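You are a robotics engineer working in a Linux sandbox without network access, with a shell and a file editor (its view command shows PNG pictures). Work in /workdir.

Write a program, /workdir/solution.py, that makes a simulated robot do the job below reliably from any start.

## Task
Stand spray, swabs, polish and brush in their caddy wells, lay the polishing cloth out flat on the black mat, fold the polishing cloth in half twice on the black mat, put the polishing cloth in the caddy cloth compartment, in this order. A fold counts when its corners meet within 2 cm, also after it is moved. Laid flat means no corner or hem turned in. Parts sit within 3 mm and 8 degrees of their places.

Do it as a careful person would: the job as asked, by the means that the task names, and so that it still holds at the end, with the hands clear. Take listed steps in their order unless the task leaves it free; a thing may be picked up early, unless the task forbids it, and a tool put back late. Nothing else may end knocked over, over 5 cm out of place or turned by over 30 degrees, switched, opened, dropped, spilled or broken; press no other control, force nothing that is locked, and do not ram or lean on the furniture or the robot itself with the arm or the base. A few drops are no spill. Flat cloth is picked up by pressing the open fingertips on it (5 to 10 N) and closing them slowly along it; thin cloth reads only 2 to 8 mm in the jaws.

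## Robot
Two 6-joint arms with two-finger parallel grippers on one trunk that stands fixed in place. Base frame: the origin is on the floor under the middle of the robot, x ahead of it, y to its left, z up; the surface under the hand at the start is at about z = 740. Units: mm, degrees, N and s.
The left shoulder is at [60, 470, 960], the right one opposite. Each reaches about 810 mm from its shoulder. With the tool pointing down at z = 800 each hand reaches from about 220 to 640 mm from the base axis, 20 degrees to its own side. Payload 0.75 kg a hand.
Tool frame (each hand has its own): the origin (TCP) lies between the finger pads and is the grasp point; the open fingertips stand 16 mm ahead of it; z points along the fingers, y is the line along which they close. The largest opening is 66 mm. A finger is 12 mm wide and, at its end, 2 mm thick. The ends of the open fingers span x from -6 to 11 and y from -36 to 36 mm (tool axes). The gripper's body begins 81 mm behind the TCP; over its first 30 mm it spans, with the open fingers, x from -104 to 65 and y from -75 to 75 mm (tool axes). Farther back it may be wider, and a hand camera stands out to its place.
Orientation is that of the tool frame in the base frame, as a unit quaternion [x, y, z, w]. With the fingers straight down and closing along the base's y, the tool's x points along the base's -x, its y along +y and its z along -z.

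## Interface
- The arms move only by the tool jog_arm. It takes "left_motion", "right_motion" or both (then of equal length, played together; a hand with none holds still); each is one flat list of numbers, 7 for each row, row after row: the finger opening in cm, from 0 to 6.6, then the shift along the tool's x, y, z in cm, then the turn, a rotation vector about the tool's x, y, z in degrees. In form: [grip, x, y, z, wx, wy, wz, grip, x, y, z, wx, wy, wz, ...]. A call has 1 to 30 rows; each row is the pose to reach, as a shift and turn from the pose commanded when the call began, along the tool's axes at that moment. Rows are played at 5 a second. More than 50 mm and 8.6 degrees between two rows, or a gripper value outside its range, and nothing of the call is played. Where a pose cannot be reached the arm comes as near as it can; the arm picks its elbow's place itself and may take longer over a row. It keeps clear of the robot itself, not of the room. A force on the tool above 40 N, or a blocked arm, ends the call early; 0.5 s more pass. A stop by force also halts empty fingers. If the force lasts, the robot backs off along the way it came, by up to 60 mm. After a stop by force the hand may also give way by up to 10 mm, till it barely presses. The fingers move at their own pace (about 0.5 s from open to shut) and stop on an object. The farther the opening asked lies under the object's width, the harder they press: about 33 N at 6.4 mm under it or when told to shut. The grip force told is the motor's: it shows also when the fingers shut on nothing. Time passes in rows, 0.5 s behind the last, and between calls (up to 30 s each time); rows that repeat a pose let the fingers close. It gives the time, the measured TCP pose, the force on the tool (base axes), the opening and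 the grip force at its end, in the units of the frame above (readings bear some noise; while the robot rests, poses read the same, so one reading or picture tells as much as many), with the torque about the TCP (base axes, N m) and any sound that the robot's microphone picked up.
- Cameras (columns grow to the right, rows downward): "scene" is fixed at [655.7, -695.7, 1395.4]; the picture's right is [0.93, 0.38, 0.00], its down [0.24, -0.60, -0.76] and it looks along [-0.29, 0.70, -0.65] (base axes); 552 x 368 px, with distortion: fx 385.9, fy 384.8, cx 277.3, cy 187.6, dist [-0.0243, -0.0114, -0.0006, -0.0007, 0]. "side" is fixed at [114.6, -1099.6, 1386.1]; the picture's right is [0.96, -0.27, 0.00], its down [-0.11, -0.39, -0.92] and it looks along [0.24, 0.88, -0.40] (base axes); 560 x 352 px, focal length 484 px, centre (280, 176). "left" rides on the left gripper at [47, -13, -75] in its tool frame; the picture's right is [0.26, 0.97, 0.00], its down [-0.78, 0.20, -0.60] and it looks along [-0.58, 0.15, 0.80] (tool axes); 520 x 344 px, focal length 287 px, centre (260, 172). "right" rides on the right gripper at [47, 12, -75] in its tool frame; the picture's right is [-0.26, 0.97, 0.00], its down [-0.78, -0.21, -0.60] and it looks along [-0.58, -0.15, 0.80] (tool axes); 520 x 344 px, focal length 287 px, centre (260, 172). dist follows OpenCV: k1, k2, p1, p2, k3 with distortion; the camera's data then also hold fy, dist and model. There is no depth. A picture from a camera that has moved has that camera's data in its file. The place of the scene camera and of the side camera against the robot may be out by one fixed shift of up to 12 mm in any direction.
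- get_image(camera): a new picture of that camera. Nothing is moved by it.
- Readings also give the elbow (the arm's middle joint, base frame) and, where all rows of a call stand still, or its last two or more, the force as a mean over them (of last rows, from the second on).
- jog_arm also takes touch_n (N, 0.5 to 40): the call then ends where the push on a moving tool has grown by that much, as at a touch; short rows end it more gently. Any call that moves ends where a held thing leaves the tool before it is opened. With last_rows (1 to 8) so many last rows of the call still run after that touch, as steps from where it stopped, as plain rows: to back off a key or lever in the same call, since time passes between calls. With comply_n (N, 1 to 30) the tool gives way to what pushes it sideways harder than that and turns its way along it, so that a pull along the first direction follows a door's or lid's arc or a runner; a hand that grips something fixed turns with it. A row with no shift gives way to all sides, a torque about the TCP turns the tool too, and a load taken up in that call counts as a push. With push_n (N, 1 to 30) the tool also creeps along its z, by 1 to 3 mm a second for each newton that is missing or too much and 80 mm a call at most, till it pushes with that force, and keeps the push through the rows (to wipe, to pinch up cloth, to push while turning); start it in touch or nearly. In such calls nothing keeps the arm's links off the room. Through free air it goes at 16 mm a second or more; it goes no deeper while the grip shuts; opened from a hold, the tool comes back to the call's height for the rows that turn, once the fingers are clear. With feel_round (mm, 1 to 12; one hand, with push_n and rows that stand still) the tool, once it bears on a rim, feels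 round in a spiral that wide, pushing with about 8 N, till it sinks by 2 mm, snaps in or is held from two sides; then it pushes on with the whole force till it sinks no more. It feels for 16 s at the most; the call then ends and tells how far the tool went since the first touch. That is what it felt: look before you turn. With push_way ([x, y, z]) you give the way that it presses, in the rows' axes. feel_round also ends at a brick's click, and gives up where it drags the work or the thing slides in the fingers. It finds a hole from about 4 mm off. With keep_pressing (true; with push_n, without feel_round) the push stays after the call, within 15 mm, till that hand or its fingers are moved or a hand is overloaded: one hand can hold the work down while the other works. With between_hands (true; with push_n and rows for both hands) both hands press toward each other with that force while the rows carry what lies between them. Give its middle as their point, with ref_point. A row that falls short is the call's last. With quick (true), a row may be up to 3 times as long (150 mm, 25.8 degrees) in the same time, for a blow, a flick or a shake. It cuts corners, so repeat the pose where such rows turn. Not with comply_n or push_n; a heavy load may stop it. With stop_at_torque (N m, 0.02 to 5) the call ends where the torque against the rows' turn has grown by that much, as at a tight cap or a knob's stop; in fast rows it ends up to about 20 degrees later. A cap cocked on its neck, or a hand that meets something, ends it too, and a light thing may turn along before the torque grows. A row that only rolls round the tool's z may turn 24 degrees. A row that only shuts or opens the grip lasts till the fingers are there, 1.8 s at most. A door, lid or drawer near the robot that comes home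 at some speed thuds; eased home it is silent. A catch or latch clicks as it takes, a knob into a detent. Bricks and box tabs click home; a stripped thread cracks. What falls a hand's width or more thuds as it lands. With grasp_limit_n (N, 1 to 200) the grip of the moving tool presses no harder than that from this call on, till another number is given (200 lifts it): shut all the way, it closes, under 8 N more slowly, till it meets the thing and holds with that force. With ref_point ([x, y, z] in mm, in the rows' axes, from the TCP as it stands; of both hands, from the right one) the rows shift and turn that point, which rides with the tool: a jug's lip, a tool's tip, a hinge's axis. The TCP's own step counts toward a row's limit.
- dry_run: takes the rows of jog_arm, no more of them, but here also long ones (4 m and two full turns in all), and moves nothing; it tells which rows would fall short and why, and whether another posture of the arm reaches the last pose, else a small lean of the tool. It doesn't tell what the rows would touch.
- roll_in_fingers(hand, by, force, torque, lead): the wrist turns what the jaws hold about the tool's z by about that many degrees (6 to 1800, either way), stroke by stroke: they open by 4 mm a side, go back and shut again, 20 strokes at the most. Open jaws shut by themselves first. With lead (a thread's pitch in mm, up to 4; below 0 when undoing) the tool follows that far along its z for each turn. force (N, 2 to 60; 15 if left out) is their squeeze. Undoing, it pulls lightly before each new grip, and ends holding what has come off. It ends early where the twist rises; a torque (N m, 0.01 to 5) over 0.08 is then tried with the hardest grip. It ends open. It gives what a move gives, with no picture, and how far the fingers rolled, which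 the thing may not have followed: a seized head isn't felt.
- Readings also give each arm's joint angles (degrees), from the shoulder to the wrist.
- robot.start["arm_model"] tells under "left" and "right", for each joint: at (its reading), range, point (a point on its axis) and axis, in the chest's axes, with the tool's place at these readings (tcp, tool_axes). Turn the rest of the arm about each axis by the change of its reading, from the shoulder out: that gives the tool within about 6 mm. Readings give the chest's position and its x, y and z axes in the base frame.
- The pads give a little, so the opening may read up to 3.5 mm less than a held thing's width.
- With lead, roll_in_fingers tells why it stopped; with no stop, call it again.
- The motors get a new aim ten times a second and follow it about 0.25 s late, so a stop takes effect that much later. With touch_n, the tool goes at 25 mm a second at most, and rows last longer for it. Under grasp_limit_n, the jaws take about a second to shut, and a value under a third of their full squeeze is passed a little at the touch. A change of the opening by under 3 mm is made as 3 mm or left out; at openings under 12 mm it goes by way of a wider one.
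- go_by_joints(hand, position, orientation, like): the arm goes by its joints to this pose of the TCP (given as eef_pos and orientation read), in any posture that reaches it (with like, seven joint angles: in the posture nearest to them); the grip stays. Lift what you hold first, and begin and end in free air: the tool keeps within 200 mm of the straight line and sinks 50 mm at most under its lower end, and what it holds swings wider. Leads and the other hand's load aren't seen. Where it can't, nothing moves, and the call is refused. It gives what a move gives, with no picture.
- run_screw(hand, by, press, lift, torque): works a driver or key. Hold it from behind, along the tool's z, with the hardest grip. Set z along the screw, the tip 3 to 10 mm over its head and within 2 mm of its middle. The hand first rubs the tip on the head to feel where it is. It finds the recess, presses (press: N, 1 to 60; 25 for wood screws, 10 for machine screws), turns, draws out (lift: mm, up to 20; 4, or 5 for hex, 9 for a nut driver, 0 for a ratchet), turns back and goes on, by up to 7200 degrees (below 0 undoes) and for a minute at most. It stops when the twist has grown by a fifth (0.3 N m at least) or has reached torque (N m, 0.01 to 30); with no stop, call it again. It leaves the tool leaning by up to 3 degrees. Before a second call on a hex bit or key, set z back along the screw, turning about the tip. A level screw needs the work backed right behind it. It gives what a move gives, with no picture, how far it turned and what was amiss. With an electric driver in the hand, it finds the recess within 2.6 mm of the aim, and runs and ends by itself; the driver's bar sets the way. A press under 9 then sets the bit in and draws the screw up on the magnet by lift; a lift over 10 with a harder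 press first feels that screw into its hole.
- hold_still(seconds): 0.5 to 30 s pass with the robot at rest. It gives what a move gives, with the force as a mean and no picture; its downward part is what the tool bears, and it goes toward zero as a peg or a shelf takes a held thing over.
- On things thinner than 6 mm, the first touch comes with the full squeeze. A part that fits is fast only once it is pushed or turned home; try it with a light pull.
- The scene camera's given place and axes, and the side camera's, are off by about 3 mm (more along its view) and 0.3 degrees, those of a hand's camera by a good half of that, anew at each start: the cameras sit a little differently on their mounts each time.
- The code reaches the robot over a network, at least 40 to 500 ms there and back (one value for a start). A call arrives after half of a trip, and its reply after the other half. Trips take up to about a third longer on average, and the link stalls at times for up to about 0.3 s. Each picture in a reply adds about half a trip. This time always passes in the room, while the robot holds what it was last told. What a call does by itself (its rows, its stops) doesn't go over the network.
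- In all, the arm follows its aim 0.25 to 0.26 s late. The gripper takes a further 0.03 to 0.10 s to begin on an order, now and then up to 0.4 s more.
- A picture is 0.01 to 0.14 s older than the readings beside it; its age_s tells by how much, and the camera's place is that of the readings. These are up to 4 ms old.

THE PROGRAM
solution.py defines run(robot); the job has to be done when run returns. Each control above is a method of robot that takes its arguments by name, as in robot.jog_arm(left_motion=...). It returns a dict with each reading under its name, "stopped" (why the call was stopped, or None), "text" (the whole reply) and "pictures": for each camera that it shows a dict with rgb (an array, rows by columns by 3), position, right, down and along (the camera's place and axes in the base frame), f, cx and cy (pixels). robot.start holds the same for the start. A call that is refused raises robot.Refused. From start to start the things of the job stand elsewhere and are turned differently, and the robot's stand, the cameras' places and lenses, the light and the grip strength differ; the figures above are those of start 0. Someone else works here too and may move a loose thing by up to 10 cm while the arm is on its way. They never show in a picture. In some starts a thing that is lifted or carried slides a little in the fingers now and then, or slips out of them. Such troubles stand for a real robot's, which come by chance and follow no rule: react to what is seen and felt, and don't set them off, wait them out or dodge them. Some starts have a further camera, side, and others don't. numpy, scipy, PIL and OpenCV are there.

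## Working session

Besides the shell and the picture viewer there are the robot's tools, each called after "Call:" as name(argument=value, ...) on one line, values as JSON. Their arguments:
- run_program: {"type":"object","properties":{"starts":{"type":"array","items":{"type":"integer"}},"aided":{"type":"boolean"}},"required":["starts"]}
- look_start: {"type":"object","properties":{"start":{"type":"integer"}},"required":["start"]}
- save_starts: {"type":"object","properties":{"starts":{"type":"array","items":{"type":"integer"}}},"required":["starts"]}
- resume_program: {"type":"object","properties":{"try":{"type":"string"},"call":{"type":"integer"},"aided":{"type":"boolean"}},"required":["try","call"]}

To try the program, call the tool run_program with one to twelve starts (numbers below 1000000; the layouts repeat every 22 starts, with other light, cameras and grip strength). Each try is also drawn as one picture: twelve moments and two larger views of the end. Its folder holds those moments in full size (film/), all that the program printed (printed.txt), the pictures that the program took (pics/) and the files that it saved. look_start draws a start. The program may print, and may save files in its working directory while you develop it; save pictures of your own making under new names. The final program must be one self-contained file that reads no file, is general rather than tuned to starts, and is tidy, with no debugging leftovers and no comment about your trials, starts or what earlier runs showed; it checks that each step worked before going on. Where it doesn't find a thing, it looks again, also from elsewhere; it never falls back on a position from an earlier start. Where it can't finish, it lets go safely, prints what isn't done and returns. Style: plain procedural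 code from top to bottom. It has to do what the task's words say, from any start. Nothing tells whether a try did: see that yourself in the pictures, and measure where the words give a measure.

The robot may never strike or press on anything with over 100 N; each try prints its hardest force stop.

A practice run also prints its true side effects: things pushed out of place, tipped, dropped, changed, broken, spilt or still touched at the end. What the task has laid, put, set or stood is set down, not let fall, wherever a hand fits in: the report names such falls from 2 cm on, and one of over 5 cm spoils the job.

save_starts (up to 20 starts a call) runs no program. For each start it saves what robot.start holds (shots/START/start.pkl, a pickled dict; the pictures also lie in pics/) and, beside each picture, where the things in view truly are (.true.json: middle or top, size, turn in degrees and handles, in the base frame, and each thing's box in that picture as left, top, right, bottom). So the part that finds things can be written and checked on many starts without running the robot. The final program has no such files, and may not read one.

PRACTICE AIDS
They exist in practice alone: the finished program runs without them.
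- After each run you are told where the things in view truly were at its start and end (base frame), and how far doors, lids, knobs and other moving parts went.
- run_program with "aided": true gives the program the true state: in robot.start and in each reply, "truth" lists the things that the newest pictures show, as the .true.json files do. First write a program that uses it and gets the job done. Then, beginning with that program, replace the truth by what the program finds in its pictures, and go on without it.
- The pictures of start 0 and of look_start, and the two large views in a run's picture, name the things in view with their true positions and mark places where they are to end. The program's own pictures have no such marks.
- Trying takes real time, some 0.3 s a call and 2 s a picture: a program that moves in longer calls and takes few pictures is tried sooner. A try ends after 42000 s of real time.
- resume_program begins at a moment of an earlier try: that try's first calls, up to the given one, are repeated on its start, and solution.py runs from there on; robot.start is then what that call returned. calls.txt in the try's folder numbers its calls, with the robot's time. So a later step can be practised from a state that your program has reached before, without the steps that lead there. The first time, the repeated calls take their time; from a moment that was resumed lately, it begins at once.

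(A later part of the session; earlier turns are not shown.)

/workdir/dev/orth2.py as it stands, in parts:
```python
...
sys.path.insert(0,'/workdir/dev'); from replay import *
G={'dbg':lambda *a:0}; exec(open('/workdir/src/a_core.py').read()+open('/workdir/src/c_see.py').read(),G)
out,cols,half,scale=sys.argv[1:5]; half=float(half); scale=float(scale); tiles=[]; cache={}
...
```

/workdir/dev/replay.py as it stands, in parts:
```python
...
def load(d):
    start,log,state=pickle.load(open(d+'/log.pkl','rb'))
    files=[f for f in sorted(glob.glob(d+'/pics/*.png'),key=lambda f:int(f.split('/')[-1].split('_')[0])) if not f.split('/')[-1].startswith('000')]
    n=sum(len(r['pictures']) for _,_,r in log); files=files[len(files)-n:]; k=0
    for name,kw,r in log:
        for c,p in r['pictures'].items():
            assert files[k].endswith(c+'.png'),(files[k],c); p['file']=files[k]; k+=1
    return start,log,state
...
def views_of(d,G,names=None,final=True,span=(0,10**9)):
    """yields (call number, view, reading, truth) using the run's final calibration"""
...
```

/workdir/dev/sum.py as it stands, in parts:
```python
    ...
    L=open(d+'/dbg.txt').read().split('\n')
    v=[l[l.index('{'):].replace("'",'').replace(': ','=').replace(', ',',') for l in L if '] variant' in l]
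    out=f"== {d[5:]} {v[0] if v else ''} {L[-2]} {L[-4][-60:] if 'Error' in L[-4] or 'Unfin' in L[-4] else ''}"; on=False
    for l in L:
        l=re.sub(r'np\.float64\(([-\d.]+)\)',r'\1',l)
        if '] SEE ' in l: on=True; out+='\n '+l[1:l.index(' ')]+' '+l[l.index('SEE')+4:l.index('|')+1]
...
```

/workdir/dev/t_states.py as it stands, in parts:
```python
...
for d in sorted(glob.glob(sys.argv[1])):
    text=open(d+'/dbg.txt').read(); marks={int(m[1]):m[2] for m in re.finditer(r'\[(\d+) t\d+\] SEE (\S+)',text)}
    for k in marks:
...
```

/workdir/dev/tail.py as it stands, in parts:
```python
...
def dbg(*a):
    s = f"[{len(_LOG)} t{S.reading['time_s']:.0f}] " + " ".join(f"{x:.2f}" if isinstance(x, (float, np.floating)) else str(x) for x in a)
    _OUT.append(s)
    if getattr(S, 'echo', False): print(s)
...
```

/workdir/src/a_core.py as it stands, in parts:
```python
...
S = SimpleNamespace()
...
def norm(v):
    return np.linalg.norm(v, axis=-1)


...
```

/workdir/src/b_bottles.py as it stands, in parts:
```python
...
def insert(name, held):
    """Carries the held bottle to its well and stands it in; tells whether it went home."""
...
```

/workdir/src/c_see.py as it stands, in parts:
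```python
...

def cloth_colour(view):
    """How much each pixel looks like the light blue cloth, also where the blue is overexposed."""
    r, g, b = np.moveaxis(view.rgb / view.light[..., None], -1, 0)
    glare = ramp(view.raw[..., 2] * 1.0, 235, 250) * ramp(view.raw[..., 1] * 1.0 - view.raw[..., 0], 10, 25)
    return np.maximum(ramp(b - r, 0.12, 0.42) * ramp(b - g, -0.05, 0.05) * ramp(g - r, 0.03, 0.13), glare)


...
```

```bash
cd /workdir; X='half' python dev/sum.py runs/030_start* | sed 's/ top[0-9]*//g' | grep -v '^ [0-9]* - ' | cut -c1-215
```

```text
== 030_start1 {two=lift,anchor=0} real 1546 
 127 pull s0.69 294x294 S276,113,257,292 d8,45,5,28 h11 o0.67 D277,209,133,294,308,312 | shut [2.0,2.0];
 188 spread s0.97 303x296 S284,288,280,292 d7,10,4,6 h6 o0.96 D280,281,292,294,417,394 |
 226 draw s0.99 305x300 S292,286,289,294 d4,5,4,5 h6 o0.98 D290,286,291,295,418,404 |
 267 iron s0.99 301x306 S292,293,296,294 d2,2,2,1 h6 o0.98 D294,289,296,295,409,421 | shut [2.0,1.6];
 310 fold1 s0.51 154x302 S142,297,147,293 d1,9,5,3 h5 o0.51 D1,5,297,298,298,297 (5,149,2)(-2,-148,5)(-7,-149,3)(4,149,1) | shut [4.8,8.0]; half [4.6,6.8] D16,5,223,232,223,233;
 365 fold2 s0.32 199x197 S149,179,136,145 d3,92,3,5 h22 o0.33 D109,108,18,59,89,125 (-5,43,1)(-13,60,1)(35,-37,1)(-17,-66,1) |
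== 030_start2 {two=58.0,anchor=1} real 1446 
 74 pull s0.64 274x295 S183,181,250,293 d11,10,14,27 h26 o0.63 D240,210,92,294,280,276 | shut [2.2,2.2];
 124 spread s0.97 299x300 S262,289,294,294 d14,8,4,6 h3 o0.96 D294,259,289,294,403,400 |
 163 draw s0.98 303x302 S286,280,293,295 d11,3,5,3 h7 o0.98 D292,285,280,296,416,399 |
 203 iron s0.98 305x300 S291,293,294,293 d2,2,2,1 h4 o0.97 D293,287,294,293,406,419 | shut [2.6,2.2]; OOR;
 248 fold1 s0.51 154x303 S142,298,148,294 d1,8,4,2 h7 o0.51 D3,4,295,298,296,298 (3,147,3)(0,-149,4)(-4,-149,1)(1,150,1) | shut [3.3,8.1]; half [3.3,4.4] D9,4,237,245,237,244;
 295 fold2 s0.29 173x173 S140,137,172,144 d6,9,43,0 h10 o0.28 D28,4,25,51,24,52 (1,-7,1)(-13,15,5)(-13,14,1)(25,-22,2) |
== 030_start3 {two=34.0,anchor=0} real 1474 
 129 pull s0.52 231x290 S117,199,227,288 d28,0,23,21 h21 o0.51 D186,179,82,292,252,222 | shut [2.5,2.0];
 179 spread s0.97 300x300 S282,287,282,296 d10,8,3,2 h5 o0.95 D281,278,288,295,414,394 |
 218 draw s0.99 302x301 S289,288,292,292 d7,5,2,3 h4 o0.98 D292,285,287,294,415,404 |
 249 iron s0.97 297x309 S288,295,294,291 d3,3,1,2 h3 o0.96 D293,286,294,291,403,420 |
 290 iron s0.99 300x306 S294,296,293,297 d0,1,1,0 h4 o0.97 D293,293,295,298,423,411 | shut [2.0,2.0];
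 335 fold1 s0.52 153x306 S144,302,148,298 d2,4,4,3 h1 o0.52 D3,6,296,299,301,293 (1,150,2)(0,-146,4)(-2,-152,2)(0,148,1) | shut [2.8,2.8]; half [2.8,2.5] D11,17,262,286,277,271;
 382 fold2 s0.32 205x193 S154,179,126,145 d6,49,24,5 h24 o0.32 D82,123,22,79,101,98 (-9,36,2)(-24,52,1)(56,-42,2)(-24,-46,1) |
== 030_start4 {two=58.0,anchor=1} real 1295 
 130 pull s0.52 266x272 S107,203,256,287 d16,7,27,28 h30 o0.51 D225,154,103,292,257,227 | LOSTr; shut [2.2,2.2];
 181 spread s0.99 302x301 S289,286,294,291 d7,5,4,5 h6 o0.98 D293,287,287,295,418,404 |
 211 iron s0.99 304x300 S291,295,295,295 d2,2,2,1 h6 o0.97 D295,289,294,296,410,420 | shut [1.7,1.9];
 255 fold1 s0.50 152x305 S143,296,143,297 d1,7,7,2 h3 o0.51 D6,4,297,299,295,301 (2,147,1)(2,-150,4)(-1,-148,1)(-3,151,1) | shut [8.5,8.8]; half [8.3,8.7] D13,5,249,262,251,260;
 301 fold2 s0.31 194x185 S148,182,136,142 d2,21,47,3 h20 o0.31 D104,82,11,51,93,93 (-17,48,2)(-12,37,3)(37,-29,1)(-8,-56,1) |
== 030_start6 {two=lift,anchor=0} real 1967 
 129 pull s0.55 256x288 S268,74,233,289 d29,0,2,41 h20 o0.54 D215,180,79,291,242,254 | LOSTl; shut [2.3,2.3];
 180 spread s0.96 295x302 S263,291,283,293 d14,5,4,11 h7 o0.94 D282,256,290,294,400,394 |
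 219 draw s0.98 303x300 S286,277,291,296 d10,5,3,6 h8 o0.97 D289,283,277,294,411,397 |
 260 iron s0.98 308x301 S289,296,295,293 d5,1,2,1 h5 o0.97 D294,285,295,291,402,422 | shut [2.5,2.3];
 303 fold1 s0.51 152x303 S146,298,145,294 d1,3,5,5 h2 o0.51 D8,9,297,295,295,297 (-5,148,4)(5,-149,7)(-3,-147,3)(3,148,2) | shut [2.5,4.4]; half [2.5,4.4] D7,5,212,210,209,213;
 360 fold2 s0.27 159x155 S149,144,155,146 d5,7,5,2 h1 o0.26 D6,3,17,21,16,21 (6,-1,1)(-9,2,10)(-9,-1,8)(12,0,3) | shut [3.7];
 397 stow s0.26 165x154 S136,144,159,141 d7,0,8,7 h8 o0.25 D5,5,21,24,22,23 (8,5,6)(-10,-1,15)(-10,-6,12)(12,2,7) |
== 030_start7 {two=58.0,anchor=1} real 1634 
 170 pull s0.64 268x295 S177,186,263,292 d7,0,26,22 h24 o0.63 D239,206,110,296,294,274 | shut [2.0,2.3];
 221 spread s0.98 301x301 S286,284,292,293 d8,8,4,3 h5 o0.97 D292,283,284,294,415,399 |
 262 iron s0.99 299x304 S291,294,294,294 d4,2,3,1 h2 o1.00 D295,290,294,296,411,420 |
 302 iron s0.97 304x298 S294,294,292,293 d0,1,1,0 h3 o0.97 D293,294,294,294,424,406 | shut [1.7,1.7];
 345 fold1 s0.51 153x308 S139,304,148,296 d3,7,5,1 h3 o0.52 D6,10,295,298,305,289 (3,152,2)(-1,-144,5)(-4,-153,1)(2,145,1) | shut [5.0,3.6]; half [5.0,3.6] D2,11,231,240,241,230;
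 391 fold2 s0.27 155x163 S142,154,145,145 d5,12,5,3 h2 o0.27 D6,14,16,12,11,20 (0,-5,1)(-9,7,6)(4,5,1)(5,-7,3) | shut [4.0];
 428 stow s0.25 154x155 S137,152,144,135 d10,6,3,7 h2 o0.25 D5,12,13,10,6,18 (1,-2,6)(-8,5,11)(3,4,6)(5,-7,7) |
== 030_start8 {two=34.0,anchor=0} real 1446 
 123 pull s0.54 254x282 S128,211,230,284 d16,3,12,30 h18 o0.54 D195,209,76,287,269,230 | shut [1.8,2.1];
 183 spread s0.94 294x301 S273,291,260,292 d13,8,3,19 h4 o0.95 D261,275,292,292,413,378 |
 221 draw s0.98 302x301 S287,286,285,292 d10,4,4,8 h4 o0.98 D286,287,287,293,415,401 |
 261 iron s0.97 303x299 S286,294,292,289 d5,4,2,1 h4 o0.97 D293,288,294,291,406,419 | shut [1.6,2.3];
 305 fold1 s0.49 151x302 S140,297,139,295 d1,7,8,1 h5 o0.50 D5,4,295,297,294,298 (6,147,1)(-1,-149,2)(-5,-148,1)(0,150,1) | LOSTr; shut [2.5,3.7]; half [2.5,3.7] D4,3,256,259,256,259;
 351 fold2 s0.28 158x176 S137,174,129,144 d6,9,27,2 h8 o0.28 D12,3,32,40,31,41 (6,-12,2)(-11,15,4)(-9,15,1)(15,-17,10) |
== 030_start9 {two=58.0,anchor=1} real 1692 
 127 pull s0.70 301x297 S275,108,260,294 d8,57,17,20 h19 o0.68 D282,193,123,295,311,273 | shut [2.3,2.3];
 177 spread s0.96 294x301 S280,294,272,295 d13,1,4,12 h2 o0.95 D269,275,292,294,409,389 |
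 216 draw s1.00 301x300 S291,292,291,293 d7,2,3,6 h2 o0.98 D288,288,290,294,413,407 | shut [2.0,2.3]; OOR;
 261 fold1 s0.50 152x304 S141,296,144,297 d3,8,8,1 h3 o0.51 D7,12,294,297,301,291 (3,150,1)(3,-145,10)(-3,-151,1)(-3,146,1) | shut [5.1,4.3]; half [5.1,4.3] D5,16,232,240,242,230;
 307 fold2 s0.27 159x166 S141,154,144,147 d6,12,17,1 h3 o0.27 D13,20,23,17,6,33 (1,-3,1)(-13,11,13)(1,3,1)(11,-11,4) | shut [2.3];
 345 stow s0.25 161x152 S139,144,145,141 d13,4,9,4 h3 o0.25 D14,18,19,15,3,30 (0,0,5)(-12,8,17)(1,3,6)(10,-10,8) |
== 030_start10 {two=lift,anchor=0} real 1515 
 172 pull s0.53 250x283 S85,232,233,286 d29,6,31,28 h15 o0.52 D193,191,80,288,250,241 | shut [2.7,2.7];
 222 spread s0.97 294x303 S277,289,280,296 d10,7,3,6 h2 o0.96 D278,275,289,295,411,393 |
 261 draw s0.99 301x302 S287,286,291,294 d10,5,3,6 h3 o0.98 D289,287,285,294,414,403 |
 302 iron s0.96 296x311 S288,295,293,290 d2,3,0,2 h5 o0.95 D291,288,295,290,401,423 | shut [2.3,1.9];
 345 fold1 s0.50 154x303 S139,298,145,291 d1,8,6,2 h7 o0.50 D5,5,296,297,294,299 (9,147,3)(-4,-150,2)(-9,-147,1)(4,150,1) | shut [1.9,8.0]; half [1.9,6.5] D7,4,215,217,212,220;
 400 fold2 s0.28 169x182 S118,178,131,150 d12,10,46,1 h11 o0.28 D26,3,34,59,34,57 (2,-12,1)(-12,19,2)(-15,19,1)(24,-26,3) |
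== 030_start11 {two=58.0,anchor=1} real 1369 
 74 pull s0.65 282x295 S300,82,251,293 d8,41,13,22 h25 o0.65 D251,200,111,296,290,283 | shut [3.0,3.2];
 123 spread s0.96 300x305 S279,275,274,297 d15,4,11,10 h6 o0.95 D266,279,278,295,403,387 |
 151 draw s0.99 301x300 S284,292,289,296 d9,4,5,5 h3 o0.99 D287,285,295,293,412,408 |
 182 iron s0.96 296x307 S285,293,291,291 d4,2,3,1 h6 o0.96 D291,286,293,290,400,421 |
 213 iron s1.00 301x304 S294,297,291,300 d3,2,3,1 h6 o1.00 D294,295,295,298,419,418 | shut [2.5,2.2];
 258 fold1 s0.51 152x302 S145,299,145,299 d2,3,4,4 h1 o0.52 D2,2,295,298,297,296 (2,148,2)(0,-147,7)(-1,-149,6)(0,149,1) | shut [4.2,4.5]; half [4.2,4.5] D9,3,236,246,238,244;
 303 fold2 s0.28 168x176 S138,170,130,145 d5,9,44,2 h9 o0.28 D21,2,32,53,31,53 (5,-10,3)(-14,16,6)(-13,17,4)(22,-23,1) |
== 030_start13 {two=34.0,anchor=0} real 1356 
 130 pull s0.64 288x292 S302,78,252,291 d15,59,6,30 h22 o0.63 D270,209,98,292,289,290 | shut [1.8,1.8];
 181 spread s0.96 298x301 S283,290,264,293 d8,9,5,13 h7 o0.95 D261,280,290,293,414,381 |
 220 draw s0.99 301x301 S288,289,287,292 d5,4,4,11 h6 o0.97 D285,285,291,294,416,400 |
 260 iron s0.99 303x303 S291,295,294,295 d3,5,3,1 h3 o0.98 D294,290,295,294,409,420 | shut [2.1,1.6];
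 304 fold1 s0.50 152x304 S140,297,147,296 d0,7,5,3 h4 o0.51 D1,7,295,296,296,296 (6,148,2)(-2,-148,5)(-9,-148,2)(5,148,1) | shut [3.0,3.5]; half [3.0,3.2] D3,6,258,263,260,261;
 351 fold2 s0.28 159x170 S139,143,155,147 d9,8,24,2 h6 o0.27 D17,3,19,33,17,34 (1,-6,1)(-9,11,5)(-9,8,3)(16,-13,4) |
== 030_start17 {two=lift,anchor=1} real 1493 
 128 pull s0.61 260x295 S199,152,249,293 d11,11,6,30 h21 o0.60 D216,201,98,294,270,267 | shut [3.2,3.2];
 178 spread s0.99 301x300 S288,288,290,293 d6,6,4,4 h4 o0.98 D291,285,287,293,418,399 |
 209 iron s0.97 296x311 S290,296,291,292 d2,2,1,1 h5 o0.96 D290,288,295,292,403,420 |
 239 iron s1.00 301x302 S294,296,295,299 d2,1,2,0 h4 o0.99 D295,293,296,298,422,413 | shut [2.5,2.3];
 282 fold1 s0.51 153x305 S142,300,147,296 d2,6,5,2 h2 o0.51 D3,7,296,298,301,293 (3,150,2)(-1,-146,6)(-3,-151,1)(1,147,1) | shut [2.2,3.8]; half [2.2,3.8] D2,32,215,237,237,215;
 337 fold2 s0.28 162x172 S146,133,153,141 d10,19,25,4 h9 o0.27 D16,37,28,3,17,38 (-5,-7,1)(-19,18,3)(12,-4,2)(11,-7,2) |
```

```bash
cd /workdir
cat > dev/f2.py <<'E'
"""f2.py rundirs: details of second folds"""
import re,sys,numpy as np
for f in sorted(sys.argv[1:],key=lambda d:(d.split('_')[0],int(d.split('start')[-1].split('_')[0]))):
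    L=re.sub(r'np\.float64\(([-\d.]+)\)',r'\1',open(f+'/dbg.txt').read()).split('\n')
    see=[i for i,l in enumerate(L) if '] SEE ' in l]
    v=''.join(l[l.index('{'):].replace("'",'').replace(': ','=').replace(', ',',') for l in L if '] variant' in l)
    for a,b in zip(see,see[1:]):
        if 'SEE fold2' in L[b]:
            g=lambda k:[l[l.index(']')+3+len(k):] for l in L[a:b] if '] '+k in l]
            z=lambda s:''.join(re.findall(r'\(-?\d+,-?\d+,-?\d+\)',s))
            pr=re.findall(r'-?\d+\.?\d*',''.join(g('pressed')))
            print(f.split('start')[-1],v,'pr',[round(float(x)) for x in pr],g('shut'),'\n   hang',g('hang')[0].split(']')[0],z(g('hang')[0]),'lay',z(g('lay')[0]),'end',z(L[b].split('|')[0]))
E
python dev/f2.py runs/030*
```

```text
1 {two=lift,anchor=0} pr [2, 1, -4, 3, -2, -4] ['[4.8, 8.0]'] 
   hang [4.4, 7.0 (8,53,25)(44,55,45)(-19,-32,2)(-33,-76,1) lay (-6,43,1)(-16,59,1)(35,-35,1)(-13,-67,1) end (-5,43,1)(-13,60,1)(35,-37,1)(-17,-66,1)
2 {two=58.0,anchor=1} pr [2, -4, -3, 4, 3, -2] ['[3.3, 8.1]'] 
   hang [3.3, 4.4 (-9,-4,27)(17,17,58)(3,11,53)(-12,-24,13) lay (3,-8,1)(-14,17,5)(-15,15,1)(26,-23,2) end (1,-7,1)(-13,15,5)(-13,14,1)(25,-22,2)
3 {two=34.0,anchor=0} pr [0, 1, -4, 1, 1, -2] ['[2.8, 2.8]'] 
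   hang [2.8, 2.5 (-7,31,16)(26,54,42)(25,-49,1)(-44,-36,1) lay (-5,35,2)(-22,54,1)(53,-46,3)(-26,-43,1) end (-9,36,2)(-24,52,1)(56,-42,2)(-24,-46,1)
4 {two=58.0,anchor=1} pr [1, -4, -5, 2, 3, -2] ['[8.5, 8.8]'] 
   hang [3.7, 8.7 (-11,29,27)(25,32,44)(10,-21,1)(-24,-40,1) lay (-17,48,2)(-13,38,3)(37,-30,1)(-7,-56,1) end (-17,48,2)(-12,37,3)(37,-29,1)(-8,-56,1)
6 {two=lift,anchor=0} pr [1, 0, -1, 3, -4, -5] ['[2.5, 4.4]'] 
   hang [2.5, 4.1 (-17,2,26)(22,2,56)(12,-6,51)(-17,1,22) lay (7,-2,1)(-9,2,10)(-10,-2,7)(12,1,3) end (6,-1,1)(-9,2,10)(-9,-1,8)(12,0,3)
7 {two=58.0,anchor=1} pr [2, 0, -4, 0, 1, -6] ['[5.0, 3.6]'] 
   hang [5.0, 3.6 (-13,-4,29)(15,11,61)(13,4,41)(-14,-10,27) lay (0,-6,1)(-11,8,6)(4,6,1)(8,-8,3) end (0,-5,1)(-9,7,6)(4,5,1)(5,-7,3)
8 {two=34.0,anchor=0} pr [1, 0, -4, 1, 0, -2] ['[2.5, 3.7]'] 
   hang [2.5, 3.5 (-21,-13,18)(24,12,62)(15,11,51)(-18,-9,19) lay (7,-13,2)(-13,15,4)(-10,15,1)(16,-17,11) end (6,-12,2)(-11,15,4)(-9,15,1)(15,-17,10)
9 {two=58.0,anchor=1} pr [3, -3, -4, 1, 1, -3] ['[5.1, 4.3]'] 
   hang [3.5, 4.3 (-11,0,28)(20,8,59)(4,3,39)(-13,-11,25) lay (2,-4,1)(-15,11,13)(1,3,1)(11,-11,4) end (1,-3,1)(-13,11,13)(1,3,1)(11,-11,4)
10 {two=lift,anchor=0} pr [0, -1, -2, 2, -4, -3] ['[1.9, 8.0]'] 
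   hang [1.9, 3.4 (-10,-6,28)(24,13,64)(5,15,57)(-18,-22,12) lay (5,-12,1)(-15,18,2)(-17,18,1)(27,-24,3) end (2,-12,1)(-12,19,2)(-15,19,1)(24,-26,3)
11 {two=58.0,anchor=1} pr [1, 0, -4, 1, 1, -1] ['[4.2, 4.5]'] 
   hang [4.0, 4.5 (-9,-7,28)(20,15,57)(3,14,51)(-14,-22,14) lay (4,-9,3)(-13,16,5)(-13,17,4)(22,-24,1) end (5,-10,3)(-14,16,6)(-13,17,4)(22,-23,1)
13 {two=34.0,anchor=0} pr [3, -4, -4, 1, 0, -2] ['[3.0, 3.5]'] 
   hang [3.0, 3.2 (-13,-7,15)(20,11,46)(5,9,38)(-13,-13,11) lay (2,-6,1)(-10,13,3)(-9,8,2)(17,-14,4) end (1,-6,1)(-9,11,5)(-9,8,3)(16,-13,4)
17 {two=lift,anchor=1} pr [-1, 0, -4, 2, -3, -4] ['[2.2, 3.8]'] 
   hang [2.2, 3.8 (-18,-2,27)(22,11,60)(13,-6,27)(-17,-3,24) lay (-2,-9,1)(-22,15,1)(12,-1,2)(12,-6,1) end (-5,-7,1)(-19,18,3)(12,-4,2)(11,-7,2)
```

```bash
cd /workdir && cat > dev/t_moved.py <<'E'
"""t_moved.py rundirs: when things other than the cloth moved during the cloth stage"""
import sys,re,numpy as np
sys.path.insert(0,'/workdir/dev'); from replay import *
for d in sys.argv[1:]:
    _,log,_=load(d); text=open(d+'/dbg.txt').read(); see=[(int(m[1]),m[2]) for m in re.finditer(r'\[(\d+) t\d+\] SEE (\S+)',text)]; last={}
    for i,(n,k,r) in enumerate(log):
        for t in r.get('truth') or []:
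            if 'centre' in t and 'cloth' not in t['name']:
                c=np.array(t['centre']); p=last.get(t['name'])
                if p is not None and np.linalg.norm(c-p[1])>1.9 and (i>see[0][0] or 'caddy' in t['name']): print(d[5:],t['name'],p[0],i,c-p[1],'before',next((s for s in see if s[0]>i),None))
                last[t['name']]=(i,c)
E
python dev/t_moved.py runs/030* runs/029*; sed -n 330,590p src/a_core.py
```

```text
030_start10 disc care caddy 70 71 [-1. -2.  0.] before (134, '-')
030_start10 swab tube 330 331 [-1.  2.  0.] before (345, 'fold1')
030_start10 disc care caddy 330 331 [-3.  3.  0.] before (345, 'fold1')
030_start11 disc care caddy 197 198 [-1.  2.  0.] before (213, 'iron')
030_start11 disc care caddy 198 199 [1. 2. 0.] before (213, 'iron')
030_start11 disc care caddy 199 200 [2. 3. 0.] before (213, 'iron')
030_start11 spray bottle 237 238 [-16.  12.   1.] before (258, 'fold1')
030_start11 spray bottle 241 242 [-2.  3.  0.] before (258, 'fold1')
030_start11 spray bottle 242 243 [ 2. -2. -1.] before (258, 'fold1')
030_start11 spray bottle 243 244 [-6.  6.  2.] before (258, 'fold1')
030_start11 disc care caddy 243 244 [-3.  3.  0.] before (258, 'fold1')
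030_start11 spray bottle 244 245 [ 5. -7. -2.] before (258, 'fold1')
030_start17 polish bottle 225 226 [1. 2. 0.] before (239, 'iron')
030_start17 disc care caddy 225 226 [2. 2. 0.] before (239, 'iron')
029_start14 disc care caddy 208 209 [-2.  2.  0.] before (223, 'fold1')
029_start15 disc care caddy 203 204 [-3.  2.  0.] before (218, 'fold1')
029_start19 swab tube 530 531 [-1.  3.  0.] before None
029_start19 disc care caddy 530 531 [-1.  3.  0.] before None
029_start19 swab tube 531 532 [0. 3. 0.] before None
029_start19 disc care caddy 531 532 [1. 3. 0.] before None
029_start2 disc care caddy 226 227 [-1.  2.  0.] before (242, 'turn')
def sample(image, pixels, order=1):
    return map_coordinates(image, [pixels[..., 1], pixels[..., 0]], order=order, mode="constant")


def table_grid(centre, half, step):
    xs, ys = (np.arange(c - h, c + h + step / 2, step) for c, h in zip(centre, half))
    return np.stack(np.meshgrid(xs, ys, indexing="ij"), -1)


def view_pose(hand, target, distance, yaw=None, row=0.0):
    """The steepest reachable pose whose camera sees the target from this distance.

    row turns the line of sight from the picture's middle towards its top (radians).
    """
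    place, along = HAND_CAMERA[hand]
    sight = place + distance * unit(along + row * np.array([0.78, 1.3 * -along[1], 0.6]))
    yaw = heading(target - SHOULDER[hand]) if yaw is None else yaw
    for lean in np.radians(np.arange(-24, 40, 4)):
        axes = leaning(hand, target, yaw, lean)
        if reachable(hand, target - axes @ sight, axes):
            return target - axes @ sight, axes
    return None


# ---------------------------------------------------------------- mat, caddy and self-calibration

def outline(half, step):
    """Points on a rectangle's sides, with their outward normals."""
    points, normals = [], []
    for normal in np.array([[1.0, 0], [-1, 0], [0, 1], [0, -1]]):
        length = half @ np.abs(normal[::-1])
        for s in np.linspace(6 - length, length - 6, int(2 * length / step)):
            points.append(normal * half + s * normal[::-1])
            normals.append(normal)
    return np.array(points), np.array(normals)


def landmarks(view):
    """Edge points of mat, caddy and wells: rows of x, y, normal, z and kind (0 mat, 1 caddy, 2 well)."""
    points, normals = outline(MAT_HALF + 0.3, 10)
    rows = [np.c_[points, normals, np.full(len(points), TABLE), np.zeros(len(points))]]
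    points, normals = outline(CADDY_HALF - 0.4, 7)
    wall_seen = ((to_frame(frame("caddy"), view.p) - points) * normals).sum(1) > 0
    rows.append(np.c_[points, normals, np.where(wall_seen, TABLE, CADDY_TOP), np.ones(len(points))])
    normals = direction(np.arange(24) * np.pi / 12).T
    for name, (x, y, radius) in WELLS.items():
        if name not in S.filled:
            rows.append(np.c_[[x, y] + radius * normals, normals, np.full(24, CADDY_TOP), np.full(24, 2)])
    return np.vstack(rows if S.caddy_known else rows[:1])


def landmark_points(marks, x, shift=0.0):
    xy = marks[:, :2] + shift
    return at(np.where(marks[:, 5:] == 0, from_frame(x[SLOT["mat"]], xy), from_frame(x[SLOT["caddy"]], xy)),
              marks[:, 4])


def landmark_pixels(view, marks, x, camera):
    """The landmarks' pixels and their outward normals in the picture."""
    pixels = project(view, landmark_points(marks, x), camera)
    along = project(view, landmark_points(marks, x, marks[:, [3, 2]] * [-1, 1]), camera) - pixels
    return pixels, unit(along[:, ::-1] * [-1, 1])


def strongest_step(profiles, allowed, offsets, least):
    """Sub-pixel place of the best rising step in each profile (sampled at half pixels)."""
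    rise = np.where(allowed, profiles[:, 8:-4] - profiles[:, 4:-8], 0)
    offsets = offsets[6:-6]
    peak = (rise >= np.roll(rise, 1, 1)) & (rise >= np.roll(rise, -1, 1))
    score = peak * np.minimum(rise, 3 * least + 0.2 * rise) * (1 - 0.5 * (offsets / offsets[-1]) ** 2)
    best = score[:, 1:-1].argmax(1) + 1
    rows = np.arange(len(rise))
    a, b, c = rise[rows, best - 1], rise[rows, best], rise[rows, best + 1]
    found = (score[rows, best] > least) & (a > 0) & (c > 0)
    return found, offsets[best] + 0.5 * np.clip((a - c) / (2 * (a - 2 * b + c) - 1e-6), -0.5, 0.5)


def measure_landmarks(view, marks, x, camera, span):
    """Searches across each edge; returns which could be seen, which were found, and where."""
    pixels, normals = landmark_pixels(view, marks, x, camera)
    offsets = np.arange(-span - 3, span + 3.1, 0.5)
    lines = pixels[:, None] + normals[:, None] * offsets[:, None]
    kind = marks[:, 5:]
    red, light = sample(view.rgb[..., 0], lines), sample(view.light, lines)
    profiles = np.where(kind == 0, red, np.where(kind == 1, red - sample(view.rgb[..., 2], lines), 2 * light))
    free, grey = sample(view.free, lines) > 0.99, sample(view.colourful, lines) < 0.35
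    outside = np.where(kind == 2, grey[:, 12:] & (light[:, 12:] < 190), sample(view.warm, lines)[:, 10:-2] > 0.15)
    found, shift = strongest_step(profiles, free[:, :-12] & free[:, 12:] & grey[:, :-12] & outside, offsets, 15)
    return free.all(1), found, pixels + normals * shift[:, None], normals


def jacobian(function, x, steps):
    base = function(x)
    return base, np.array([(function(x + step) - base) / step.sum() for step in np.diag(steps)]).T


def robust_fit(residual, x, prior, covariance, noise, outlier, rounds=3):
    """Gauss-Newton fit with a Gaussian prior; returns the estimate and its covariance."""
    information = np.linalg.inv(covariance)
    steps = 0.01 * np.sqrt(np.diag(covariance))
    for _ in range(rounds):
        r, slope = jacobian(residual, x, steps)
        weighted = slope.T / (1 + (r / outlier) ** 2) / noise ** 2
        hessian = weighted @ slope + information
        x = x - np.linalg.solve(hessian, weighted @ r + information @ (x - prior))
    return x, np.linalg.inv(hessian)


def coarse_turn(view, marks):
    """The turn of a hand camera that best lays the landmarks on the picture's edges."""
    pixels, normals = landmark_pixels(view, marks, S.x, None)
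    near = (np.abs(pixels - view.centre) < view.centre + 60).all(1) & (marks[:, 5] < 2)
    points, normals = landmark_points(marks, S.x)[near][::2], normals[near][::2]
    pivot = forward(view.name, view.q)[0]
    steps = np.radians(np.arange(-9, 9.1, 1.0))
    turns = np.stack(np.meshgrid(steps, steps, steps), -1).reshape(-1, 3)
    pixels = project(view, (points - pivot) @ rot(turns) + pivot)
    colour = cv2.GaussianBlur(np.clip(view.warm, 0.1, 0.4) / 0.3, (0, 0), 2)
    grey = cv2.GaussianBlur((view.colourful < 0.3).astype(np.float32), (0, 0), 2)
    inner, outer = pixels - 3 * normals, pixels + 3 * normals
    fit = (sample(colour, outer, 0) - sample(colour, inner, 0)) * sample(grey, inner, 0) - 0.1
    score = (fit * sample(view.free, inner, 0) * sample(view.free, outer, 0)).sum(1) - 10 * norm(turns)
    turn = rot(turns[score.argmax()])
    return pivot + turn @ (view.p - pivot), turn @ view.axes


def calibrate(view):
    """Refines the state and the view's pose from the edges in it; notes which share of them fits."""
    marks = landmarks(view)
    size = len(S.x)
    prior = np.r_[S.x, np.zeros(6)]
    covariance = np.diag(np.r_[np.zeros(size), np.full(6, JOINT_PLAY ** 2)])
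    covariance[:size, :size] = S.covariance
    camera, spans = (view.p, view.axes), (7, 4, 2.5)
    if view.name not in S.calibrated:
        camera, spans = coarse_turn(view, marks) if view.name in HANDS else camera, (12, 7, 4, 2.5)
    x = prior
    for span in spans:
        seen, found, pixels, normals = measure_landmarks(view, marks, x, camera, span)

        def residual(v):
            predicted = project(view, landmark_points(marks[found], v), camera_pose(view, v, v[size:]))
            return ((predicted - pixels[found]) * normals[found]).sum(1)

        if span == 12:
            x, _ = robust_fit(residual, x, prior, covariance, 4.0, 100.0, 2)
        x, fitted = robust_fit(residual, x, prior, covariance, span / 3, span / 5)
        camera = camera_pose(view, x, x[size:])
    good = found.copy()
    good[found] = np.abs(residual(x)) < 1.0
    view.hits = [int((good & (marks[:, 5] == kind)).sum()) for kind in range(3)]
    view.expected = [int((seen & (marks[:, 5] == kind)).sum()) for kind in range(3)]
    view.surprise = (x - prior) @ np.linalg.solve(covariance, x - prior)
    view.fits = good.sum() >= max(15, 0.3 * seen.sum()) and view.surprise < 60
    if not view.fits and sum(view.expected) > 20: dbg("cal", view.name, view.hits, view.expected, view.surprise, view.fits)
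    if view.fits:
        S.x, S.covariance = x[:size], fitted[:size, :size]
        view.p, view.axes = camera
        S.calibrated.add(view.name)
        if not S.caddy_known:
            balance_white(view)
    return view


def balance_white(view):
    """Takes the mat's grey as the camera's neutral colour."""
    pixels = project(view, at(from_frame(frame("mat"), table_grid((0, 0), MAT_HALF - 15, 10)), TABLE))
    pixels = pixels[(sample(view.free, pixels) > 0.99) & (sample(view.colourful, pixels) < 0.35)]
    if len(pixels) > 50:
        grey = np.array([np.median(sample(view.rgb[..., k], pixels)) for k in range(3)])
        S.balance[view.name] = S.balance[view.name] * grey.mean() / grey


def snap(name):
    return make_view(name, S.robot.get_image(camera=name)["pictures"][name])


def look(name):
    return calibrate(snap(name))


def search_body(views, body):
    """Finds the mat or the caddy as a grey rectangle in coloured surroundings; returns pose and score."""
    step = 4.0
    grid = table_grid((500, 50), (480, 640), step)
    half, z = (MAT_HALF, TABLE) if body == "mat" else (CADDY_HALF, CADDY_TOP - 10)
    total = sum(sample(view.free * np.clip((view.colourful - 0.3) / 0.1, -1, 1), project(view, at(grid, z)))
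                for view in views)
    colour = np.clip(total, -1, 1).astype(np.float32)
    offsets = table_grid((0, 0), [step * int(norm(half) / step + 8)] * 2, step)
    best = (-np.inf, None)
    for yaw in np.radians(np.arange(-30, 31, 2)):
        beyond = (np.abs(to_frame(np.array([0, 0, yaw]), offsets)) - half).max(-1)
        kernel = 1.0 * ((beyond > 0) & (beyond < 16)) - 1.0 * ((beyond < 0) & (beyond > -16)) - 0.05 * (beyond < 0)
        score = cv2.filter2D(colour, -1, (kernel / np.abs(kernel).sum()).astype(np.float32),
                             borderType=cv2.BORDER_CONSTANT)
        i, j = np.unravel_index(score.argmax(), score.shape)
        if score[i, j] > best[0]:
            best = (score[i, j], np.r_[grid[i, j], yaw])
    return best[1], best[0]


def loosen(body, place, yaw):
    """Widens the uncertainty of a body that may have moved."""
    S.covariance[SLOT[body], SLOT[body]] += np.diag(np.array([place, place, yaw]) ** 2)


def snap_at(hand, target, distance, yaw=None, row=0.0):
    """Takes a hand's camera to where it sees the target, or a place nearer to its shoulder."""
    inward = at(unit(SHOULDER[hand][:2] - target[:2]), 0)
    for shift in (0, 40, -40, 80, -80, 120, 160, 200, 260):
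        goal = view_pose(hand, target + shift * inward, distance, yaw, row)
        if goal:
            travel(hand, *goal, clear=TABLE + 170)
            break
    return snap(hand)


def find_mat():
    """Finds the mat, and calibrates the cameras on its corners."""
    views = [snap("scene")]
    for attempt in range(2):
        S.x[SLOT["mat"]] = search_body(views, "mat")[0]
        if calibrate(views[0]).fits:
            break
        views = [snap("scene")] + [snap_at(hand, at((450, SHOULDER[hand][1] / 5), TABLE), 420) for hand in HANDS]
        park(*HANDS)
    for hand in HANDS:
        side = np.sign(SHOULDER[hand][1])
        for xy, distance, turn in (((-170, 150), 330, 0.0), ((130, 150), 400, 0.5), ((-170, 150), 260, -0.7)):
            target = at(from_frame(frame("mat"), np.multiply(xy, [1, side])), TABLE)
            calibrate(snap_at(hand, target, distance, heading(target - SHOULDER[hand]) + side * turn))
        park(hand)
        if hand not in S.calibrated:
            raise Unfinished("the black mat was not found")


def find_caddy():
    """Finds the caddy beside the mat from three places above it."""
    S.caddy_known = False
    for distance in (380, 440):
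        views = [snap_at("left", at(from_frame(frame("mat"), xy), TABLE), distance, row=row)
                 for xy, row in (((-60, 260), 0.1), ((60, 350), 0.25), ((-40, 430), 0.1))]
        S.x[SLOT["caddy"]], score = search_body(views, "caddy")
        S.covariance[SLOT["caddy"]] = S.covariance[:, SLOT["caddy"]] = 0
        loosen("caddy", 8, 0.04)
        S.caddy_known = True
        dbg("caddy", frame("caddy"), score, truth("disc") and truth("disc")["centre"])
        if sum(calibrate(view).hits[1] for view in views) > 50:
            return
        S.caddy_known = False
    raise Unfinished("the caddy was not found")


def begin(robot):
    S.robot, S.reading = robot, robot.start
    S.x, S.covariance = np.zeros(len(STATE_SIGMA)), np.diag(STATE_SIGMA ** 2)
    S.command = {hand: pose(hand) for hand in HANDS}
    S.opening = {hand: OPEN for hand in HANDS}
    S.balance = {name: np.ones(3) for name in (*HANDS, "scene")}
    S.calibrated, S.filled, S.bottles, S.caddy_known = set(), set(), {}, False
```

```bash
cd /workdir && python - <<'E'
import sys,numpy as np
np.set_printoptions(precision=1,suppress=True)
sys.path.insert(0,'dev'); from replay import *
G={'dbg':lambda *a:0}; exec(open('src/a_core.py').read(),G); S=G['S']
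for d,ks in (('030_start10',(330,331)),('029_start14',(208,209)),('029_start15',(203,204)),('030_start11',(197,200)),('030_start17',(226,))):
    st,log,state=load('runs/'+d); S.x=state['x']
    for k in ks:
        r=next(r for _,_,r in log[k::-1] if 'left_eef_pos' in r); S.reading=r; p,a=G['pose']('left')
        print(d,k,log[k][0],[x for x in log[k][1] if 'motion' not in x],'tip in caddy frame',G['to_frame'](G['frame']('caddy'),p+16*a[:,2]),round(p[2]+16*a[2,2]-740),'z',a[:,2],'x',a[:,0],r['left_grip_width'])
E
grep -n "SEE\|hang\|lay\|pressed" runs/030_start10/dbg.txt | cut -c1-40 | sed -n 14,20p
```

```text
030_start10 330 jog_arm [] tip in caddy frame [ -35.2 -175.7] 20 z [ 0.5 -0.4 -0.8] x [ 0.6  0.8 -0. ] 23.6
030_start10 331 jog_arm [] tip in caddy frame [ -54.5 -161.2] 46 z [ 0.5 -0.3 -0.8] x [ 0.6  0.8 -0. ] 23.9
029_start14 208 jog_arm [] tip in caddy frame [ -53.7 -173. ] 19 z [ 0.5 -0.3 -0.8] x [ 0.6  0.8 -0. ] 22.7
029_start14 209 jog_arm [] tip in caddy frame [ -72.4 -158.7] 47 z [ 0.5 -0.3 -0.8] x [0.5 0.8 0. ] 23.6
029_start15 203 jog_arm [] tip in caddy frame [ -56.3 -174.2] 19 z [ 0.5 -0.3 -0.8] x [ 0.5  0.9 -0. ] 24.1
029_start15 204 jog_arm [] tip in caddy frame [ -74.8 -161.7] 44 z [ 0.5 -0.3 -0.8] x [0.5 0.9 0. ] 24.1
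030_start11 197 get_image ['camera'] tip in caddy frame [  98.9 -169.5] 6 z [ 0.3 -0.2 -0.9] x [-0.7  0.6 -0.4] 0.0
030_start11 200 jog_arm [] tip in caddy frame [-162.2   77.1] 279 z [ 0. -0. -1.] x [-0.9  0.4 -0. ] 65.8
030_start17 226 jog_arm [] tip in caddy frame [-171.6  104.4] 278 z [ 0. -0. -1.] x [-0.9  0.4 -0. ] 65.9
79:[328 t416] lay [2.3, 1.9] D5,6,297,29
80:[345 t438] SEE fold1 s0.50 154x303 S1
85:[358 t451] pressed {'right': (array([
86:[366 t458] pressed {'left': (array([ 
89:[379 t492] hang [1.9, 3.4] D24,20,52,
90:[383 t498] lay [1.9, 3.8] D25,1,36,60
91:[400 t524] SEE fold2 s0.28 169x182 S1
```

```bash
cd /workdir && cat > dev/t_tex.py <<'E'
"""t_tex.py rundirs: where the pressed fingertips are on the cloth's texture, against the hover picture"""
import sys,re,cv2,numpy as np
np.set_printoptions(precision=1,suppress=True)
sys.path.insert(0,'/workdir/dev'); from replay import *
G={'dbg':lambda *a:0}; exec(open('/workdir/src/a_core.py').read()+open('/workdir/src/c_see.py').read(),G); S=G['S']
for d in sys.argv[1:]:
    L=re.sub(r'np\.float64\(([-\d.]+)\)',r'\1',open(d+'/dbg.txt').read()).split('\n'); see=[i for i,l in enumerate(L) if '] SEE ' in l]; N=lambda l:int(l[1:l.index(' ')])
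    for a,b in zip(see,see[1:]):
        if 'SEE fold' not in L[b]: continue
        k0=N(next(l for l in L[a:b] if '] shifts' in l)); out=d[5:]+' '+L[b].split()[3]
        for hand in G['HANDS']:
            l=next(l for l in L[a:b] if '] pressed' in l and hand in l); pr=np.array([float(x) for x in re.findall(r'-?\d+\.?\d*',l[l.index(hand):])[:2]])
            v0=list(views_of(d,G,(hand,),span=(k0-1,k0)))[-1][1]; _,v1,r,_=list(views_of(d,G,(hand,),span=(N(l)-1,N(l))))[-1]
            S.reading=r; p,ax=G['pose'](hand); tip=p+16*ax[:,2]; v1.p=v1.p+[0,0,741+0.1*0-(tip[2]+min(-6*ax[2,0],9*ax[2,0]))]
            grid=G['table_grid'](tip[:2],(60,60),0.5); ims=[]
            for v in (v0,v1):
                px=G['project'](v,G['at'](grid,741)); m=cv2.erode(((G['sample'](v.free,px)>0.99)&(G['sample'](G['cloth_colour'](v),px)>0.5)).astype(np.float32),np.ones((9,9)))
                I=np.log(G['sample'](v.light,px)+1); f=lambda s:cv2.GaussianBlur(I*m,(0,0),s)/(cv2.GaussianBlur(m,(0,0),s)+1e-6); ims.append((np.clip(f(2)-f(7),-.02,.02)*m).astype(np.float32))
            c=cv2.matchTemplate(ims[0],ims[1][20:-20,20:-20],cv2.TM_CCORR); i=np.array(np.unravel_index(c.argmax(),c.shape))
            out+=f' | {hand[0]} pr {pr} tex {(i-20)/2} q{(c.max()-c.mean())/c.std():.1f} z{tip[2]-740:.1f}'
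        print(out)
E
python dev/t_tex.py runs/030*
```

```text
030_start1 fold1 | l pr [ 1.7 -2. ] tex [-2.   0.5] q5.6 z4.3 | r pr [0.3 0.1] tex [-0.5 -0.5] q5.8 z1.4
030_start1 fold2 | l pr [ 2.7 -1.9] tex [ 8.  -8.5] q3.7 z5.4 | r pr [2.4 1. ] tex [-0.5 -0.5] q5.9 z2.5
030_start10 fold1 | l pr [0.4 0.1] tex [-1.5  1.5] q5.6 z2.6 | r pr [ 0.1 -0.1] tex [-1.  0.] q5.3 z2.6
030_start10 fold2 | l pr [ 2.  -4.2] tex [ 1.  -0.5] q3.0 z7.2 | r pr [ 0.5 -0.9] tex [ 0.  -0.5] q6.4 z3.7
030_start11 fold1 | l pr [ 1.2 -1.8] tex [-0.5 -1. ] q6.6 z2.7 | r pr [1.  0.1] tex [-1.   1.5] q5.0 z4.0
030_start11 fold2 | l pr [ 1.2 -0.4] tex [-1.   0.5] q5.3 z5.8 | r pr [0.9 0.7] tex [-1. -3.] q5.7 z5.4
030_start13 fold1 | l pr [ 1.7 -1.5] tex [-1.5  1. ] q5.2 z3.3 | r pr [ 0.5 -0.6] tex [-1.  1.] q3.9 z3.1
030_start13 fold2 | l pr [ 3.  -3.6] tex [-1.5  1.5] q4.3 z6.3 | r pr [0.8 0.2] tex [-3.  -3.5] q4.4 z4.1
030_start17 fold1 | l pr [ 1.9 -2.3] tex [-1.5 -2.5] q5.0 z3.9 | r pr [ 0.4 -0.2] tex [-0.5 -1.5] q4.1 z0.4
030_start17 fold2 | l pr [ 1.6 -3.3] tex [-2.  -0.5] q3.2 z6.0 | r pr [-1.  -0.3] tex [-0.5 -1. ] q5.9 z1.6
030_start2 fold1 | l pr [ 0.7 -0.7] tex [-1.5 -1. ] q5.8 z6.9 | r pr [1.6 0.6] tex [-1.  1.] q5.8 z2.8
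030_start2 fold2 | l pr [ 2.3 -4.2] tex [-2.5  1. ] q4.1 z7.0 | r pr [3.9 2.6] tex [-2.5 -1.5] q6.0 z3.7
030_start3 fold1 | l pr [ 1.5 -2.3] tex [-1.5  2.5] q6.2 z0.7 | r pr [0.5 1.2] tex [-1.5 -0.5] q3.7 z2.2
030_start3 fold2 | l pr [0.4 0.9] tex [-0.5  1.5] q3.8 z5.8 | r pr [0.8 1. ] tex [-2.5 -3.5] q4.6 z3.9
030_start4 fold1 | l pr [ 0.6 -1.5] tex [-0.5  2.5] q5.6 z-0.4 | r pr [2.7 1.5] tex [-3.  -0.5] q3.3 z2.8
030_start4 fold2 | l pr [ 0.7 -3.5] tex [-3.  2.] q4.0 z4.5 | r pr [2.1 3. ] tex [-2.5 -2. ] q5.6 z4.0
030_start6 fold1 | l pr [ 4.7 -4.3] tex [-2.   1.5] q3.4 z6.1 | r pr [0.2 2.1] tex [-2.  -0.5] q4.0 z2.8
030_start6 fold2 | l pr [ 2.8 -4.5] tex [-5.   0.5] q3.6 z4.8 | r pr [1.1 0.5] tex [-1. -3.] q5.0 z4.6
030_start7 fold1 | l pr [-1.2 -0.8] tex [-1.   2.5] q5.4 z0.8 | r pr [2.3 0.5] tex [-0.5 -0.5] q5.8 z0.8
030_start7 fold2 | l pr [2.5 0.1] tex [-1.   1.5] q4.4 z6.0 | r pr [0.4 0.8] tex [-2.5 -2. ] q5.9 z1.8
030_start8 fold1 | l pr [ 1.  -1.3] tex [-1.5  0.5] q5.6 z2.5 | r pr [2.5 2.4] tex [-0.5  0.5] q5.1 z3.1
030_start8 fold2 | l pr [ 0.7 -0.4] tex [ 7.5 -5.5] q3.2 z7.0 | r pr [ 0.9 -0.4] tex [-2.  -3.5] q3.9 z6.3
030_start9 fold1 | l pr [-0.1 -1. ] tex [-1.5  1. ] q6.3 z1.3 | r pr [1.4 1.7] tex [0. 0.] q5.9 z2.0
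030_start9 fold2 | l pr [ 2.9 -3. ] tex [-2.  1.] q3.6 z6.0 | r pr [0.7 1.3] tex [-1. -1.] q5.3 z3.4
```

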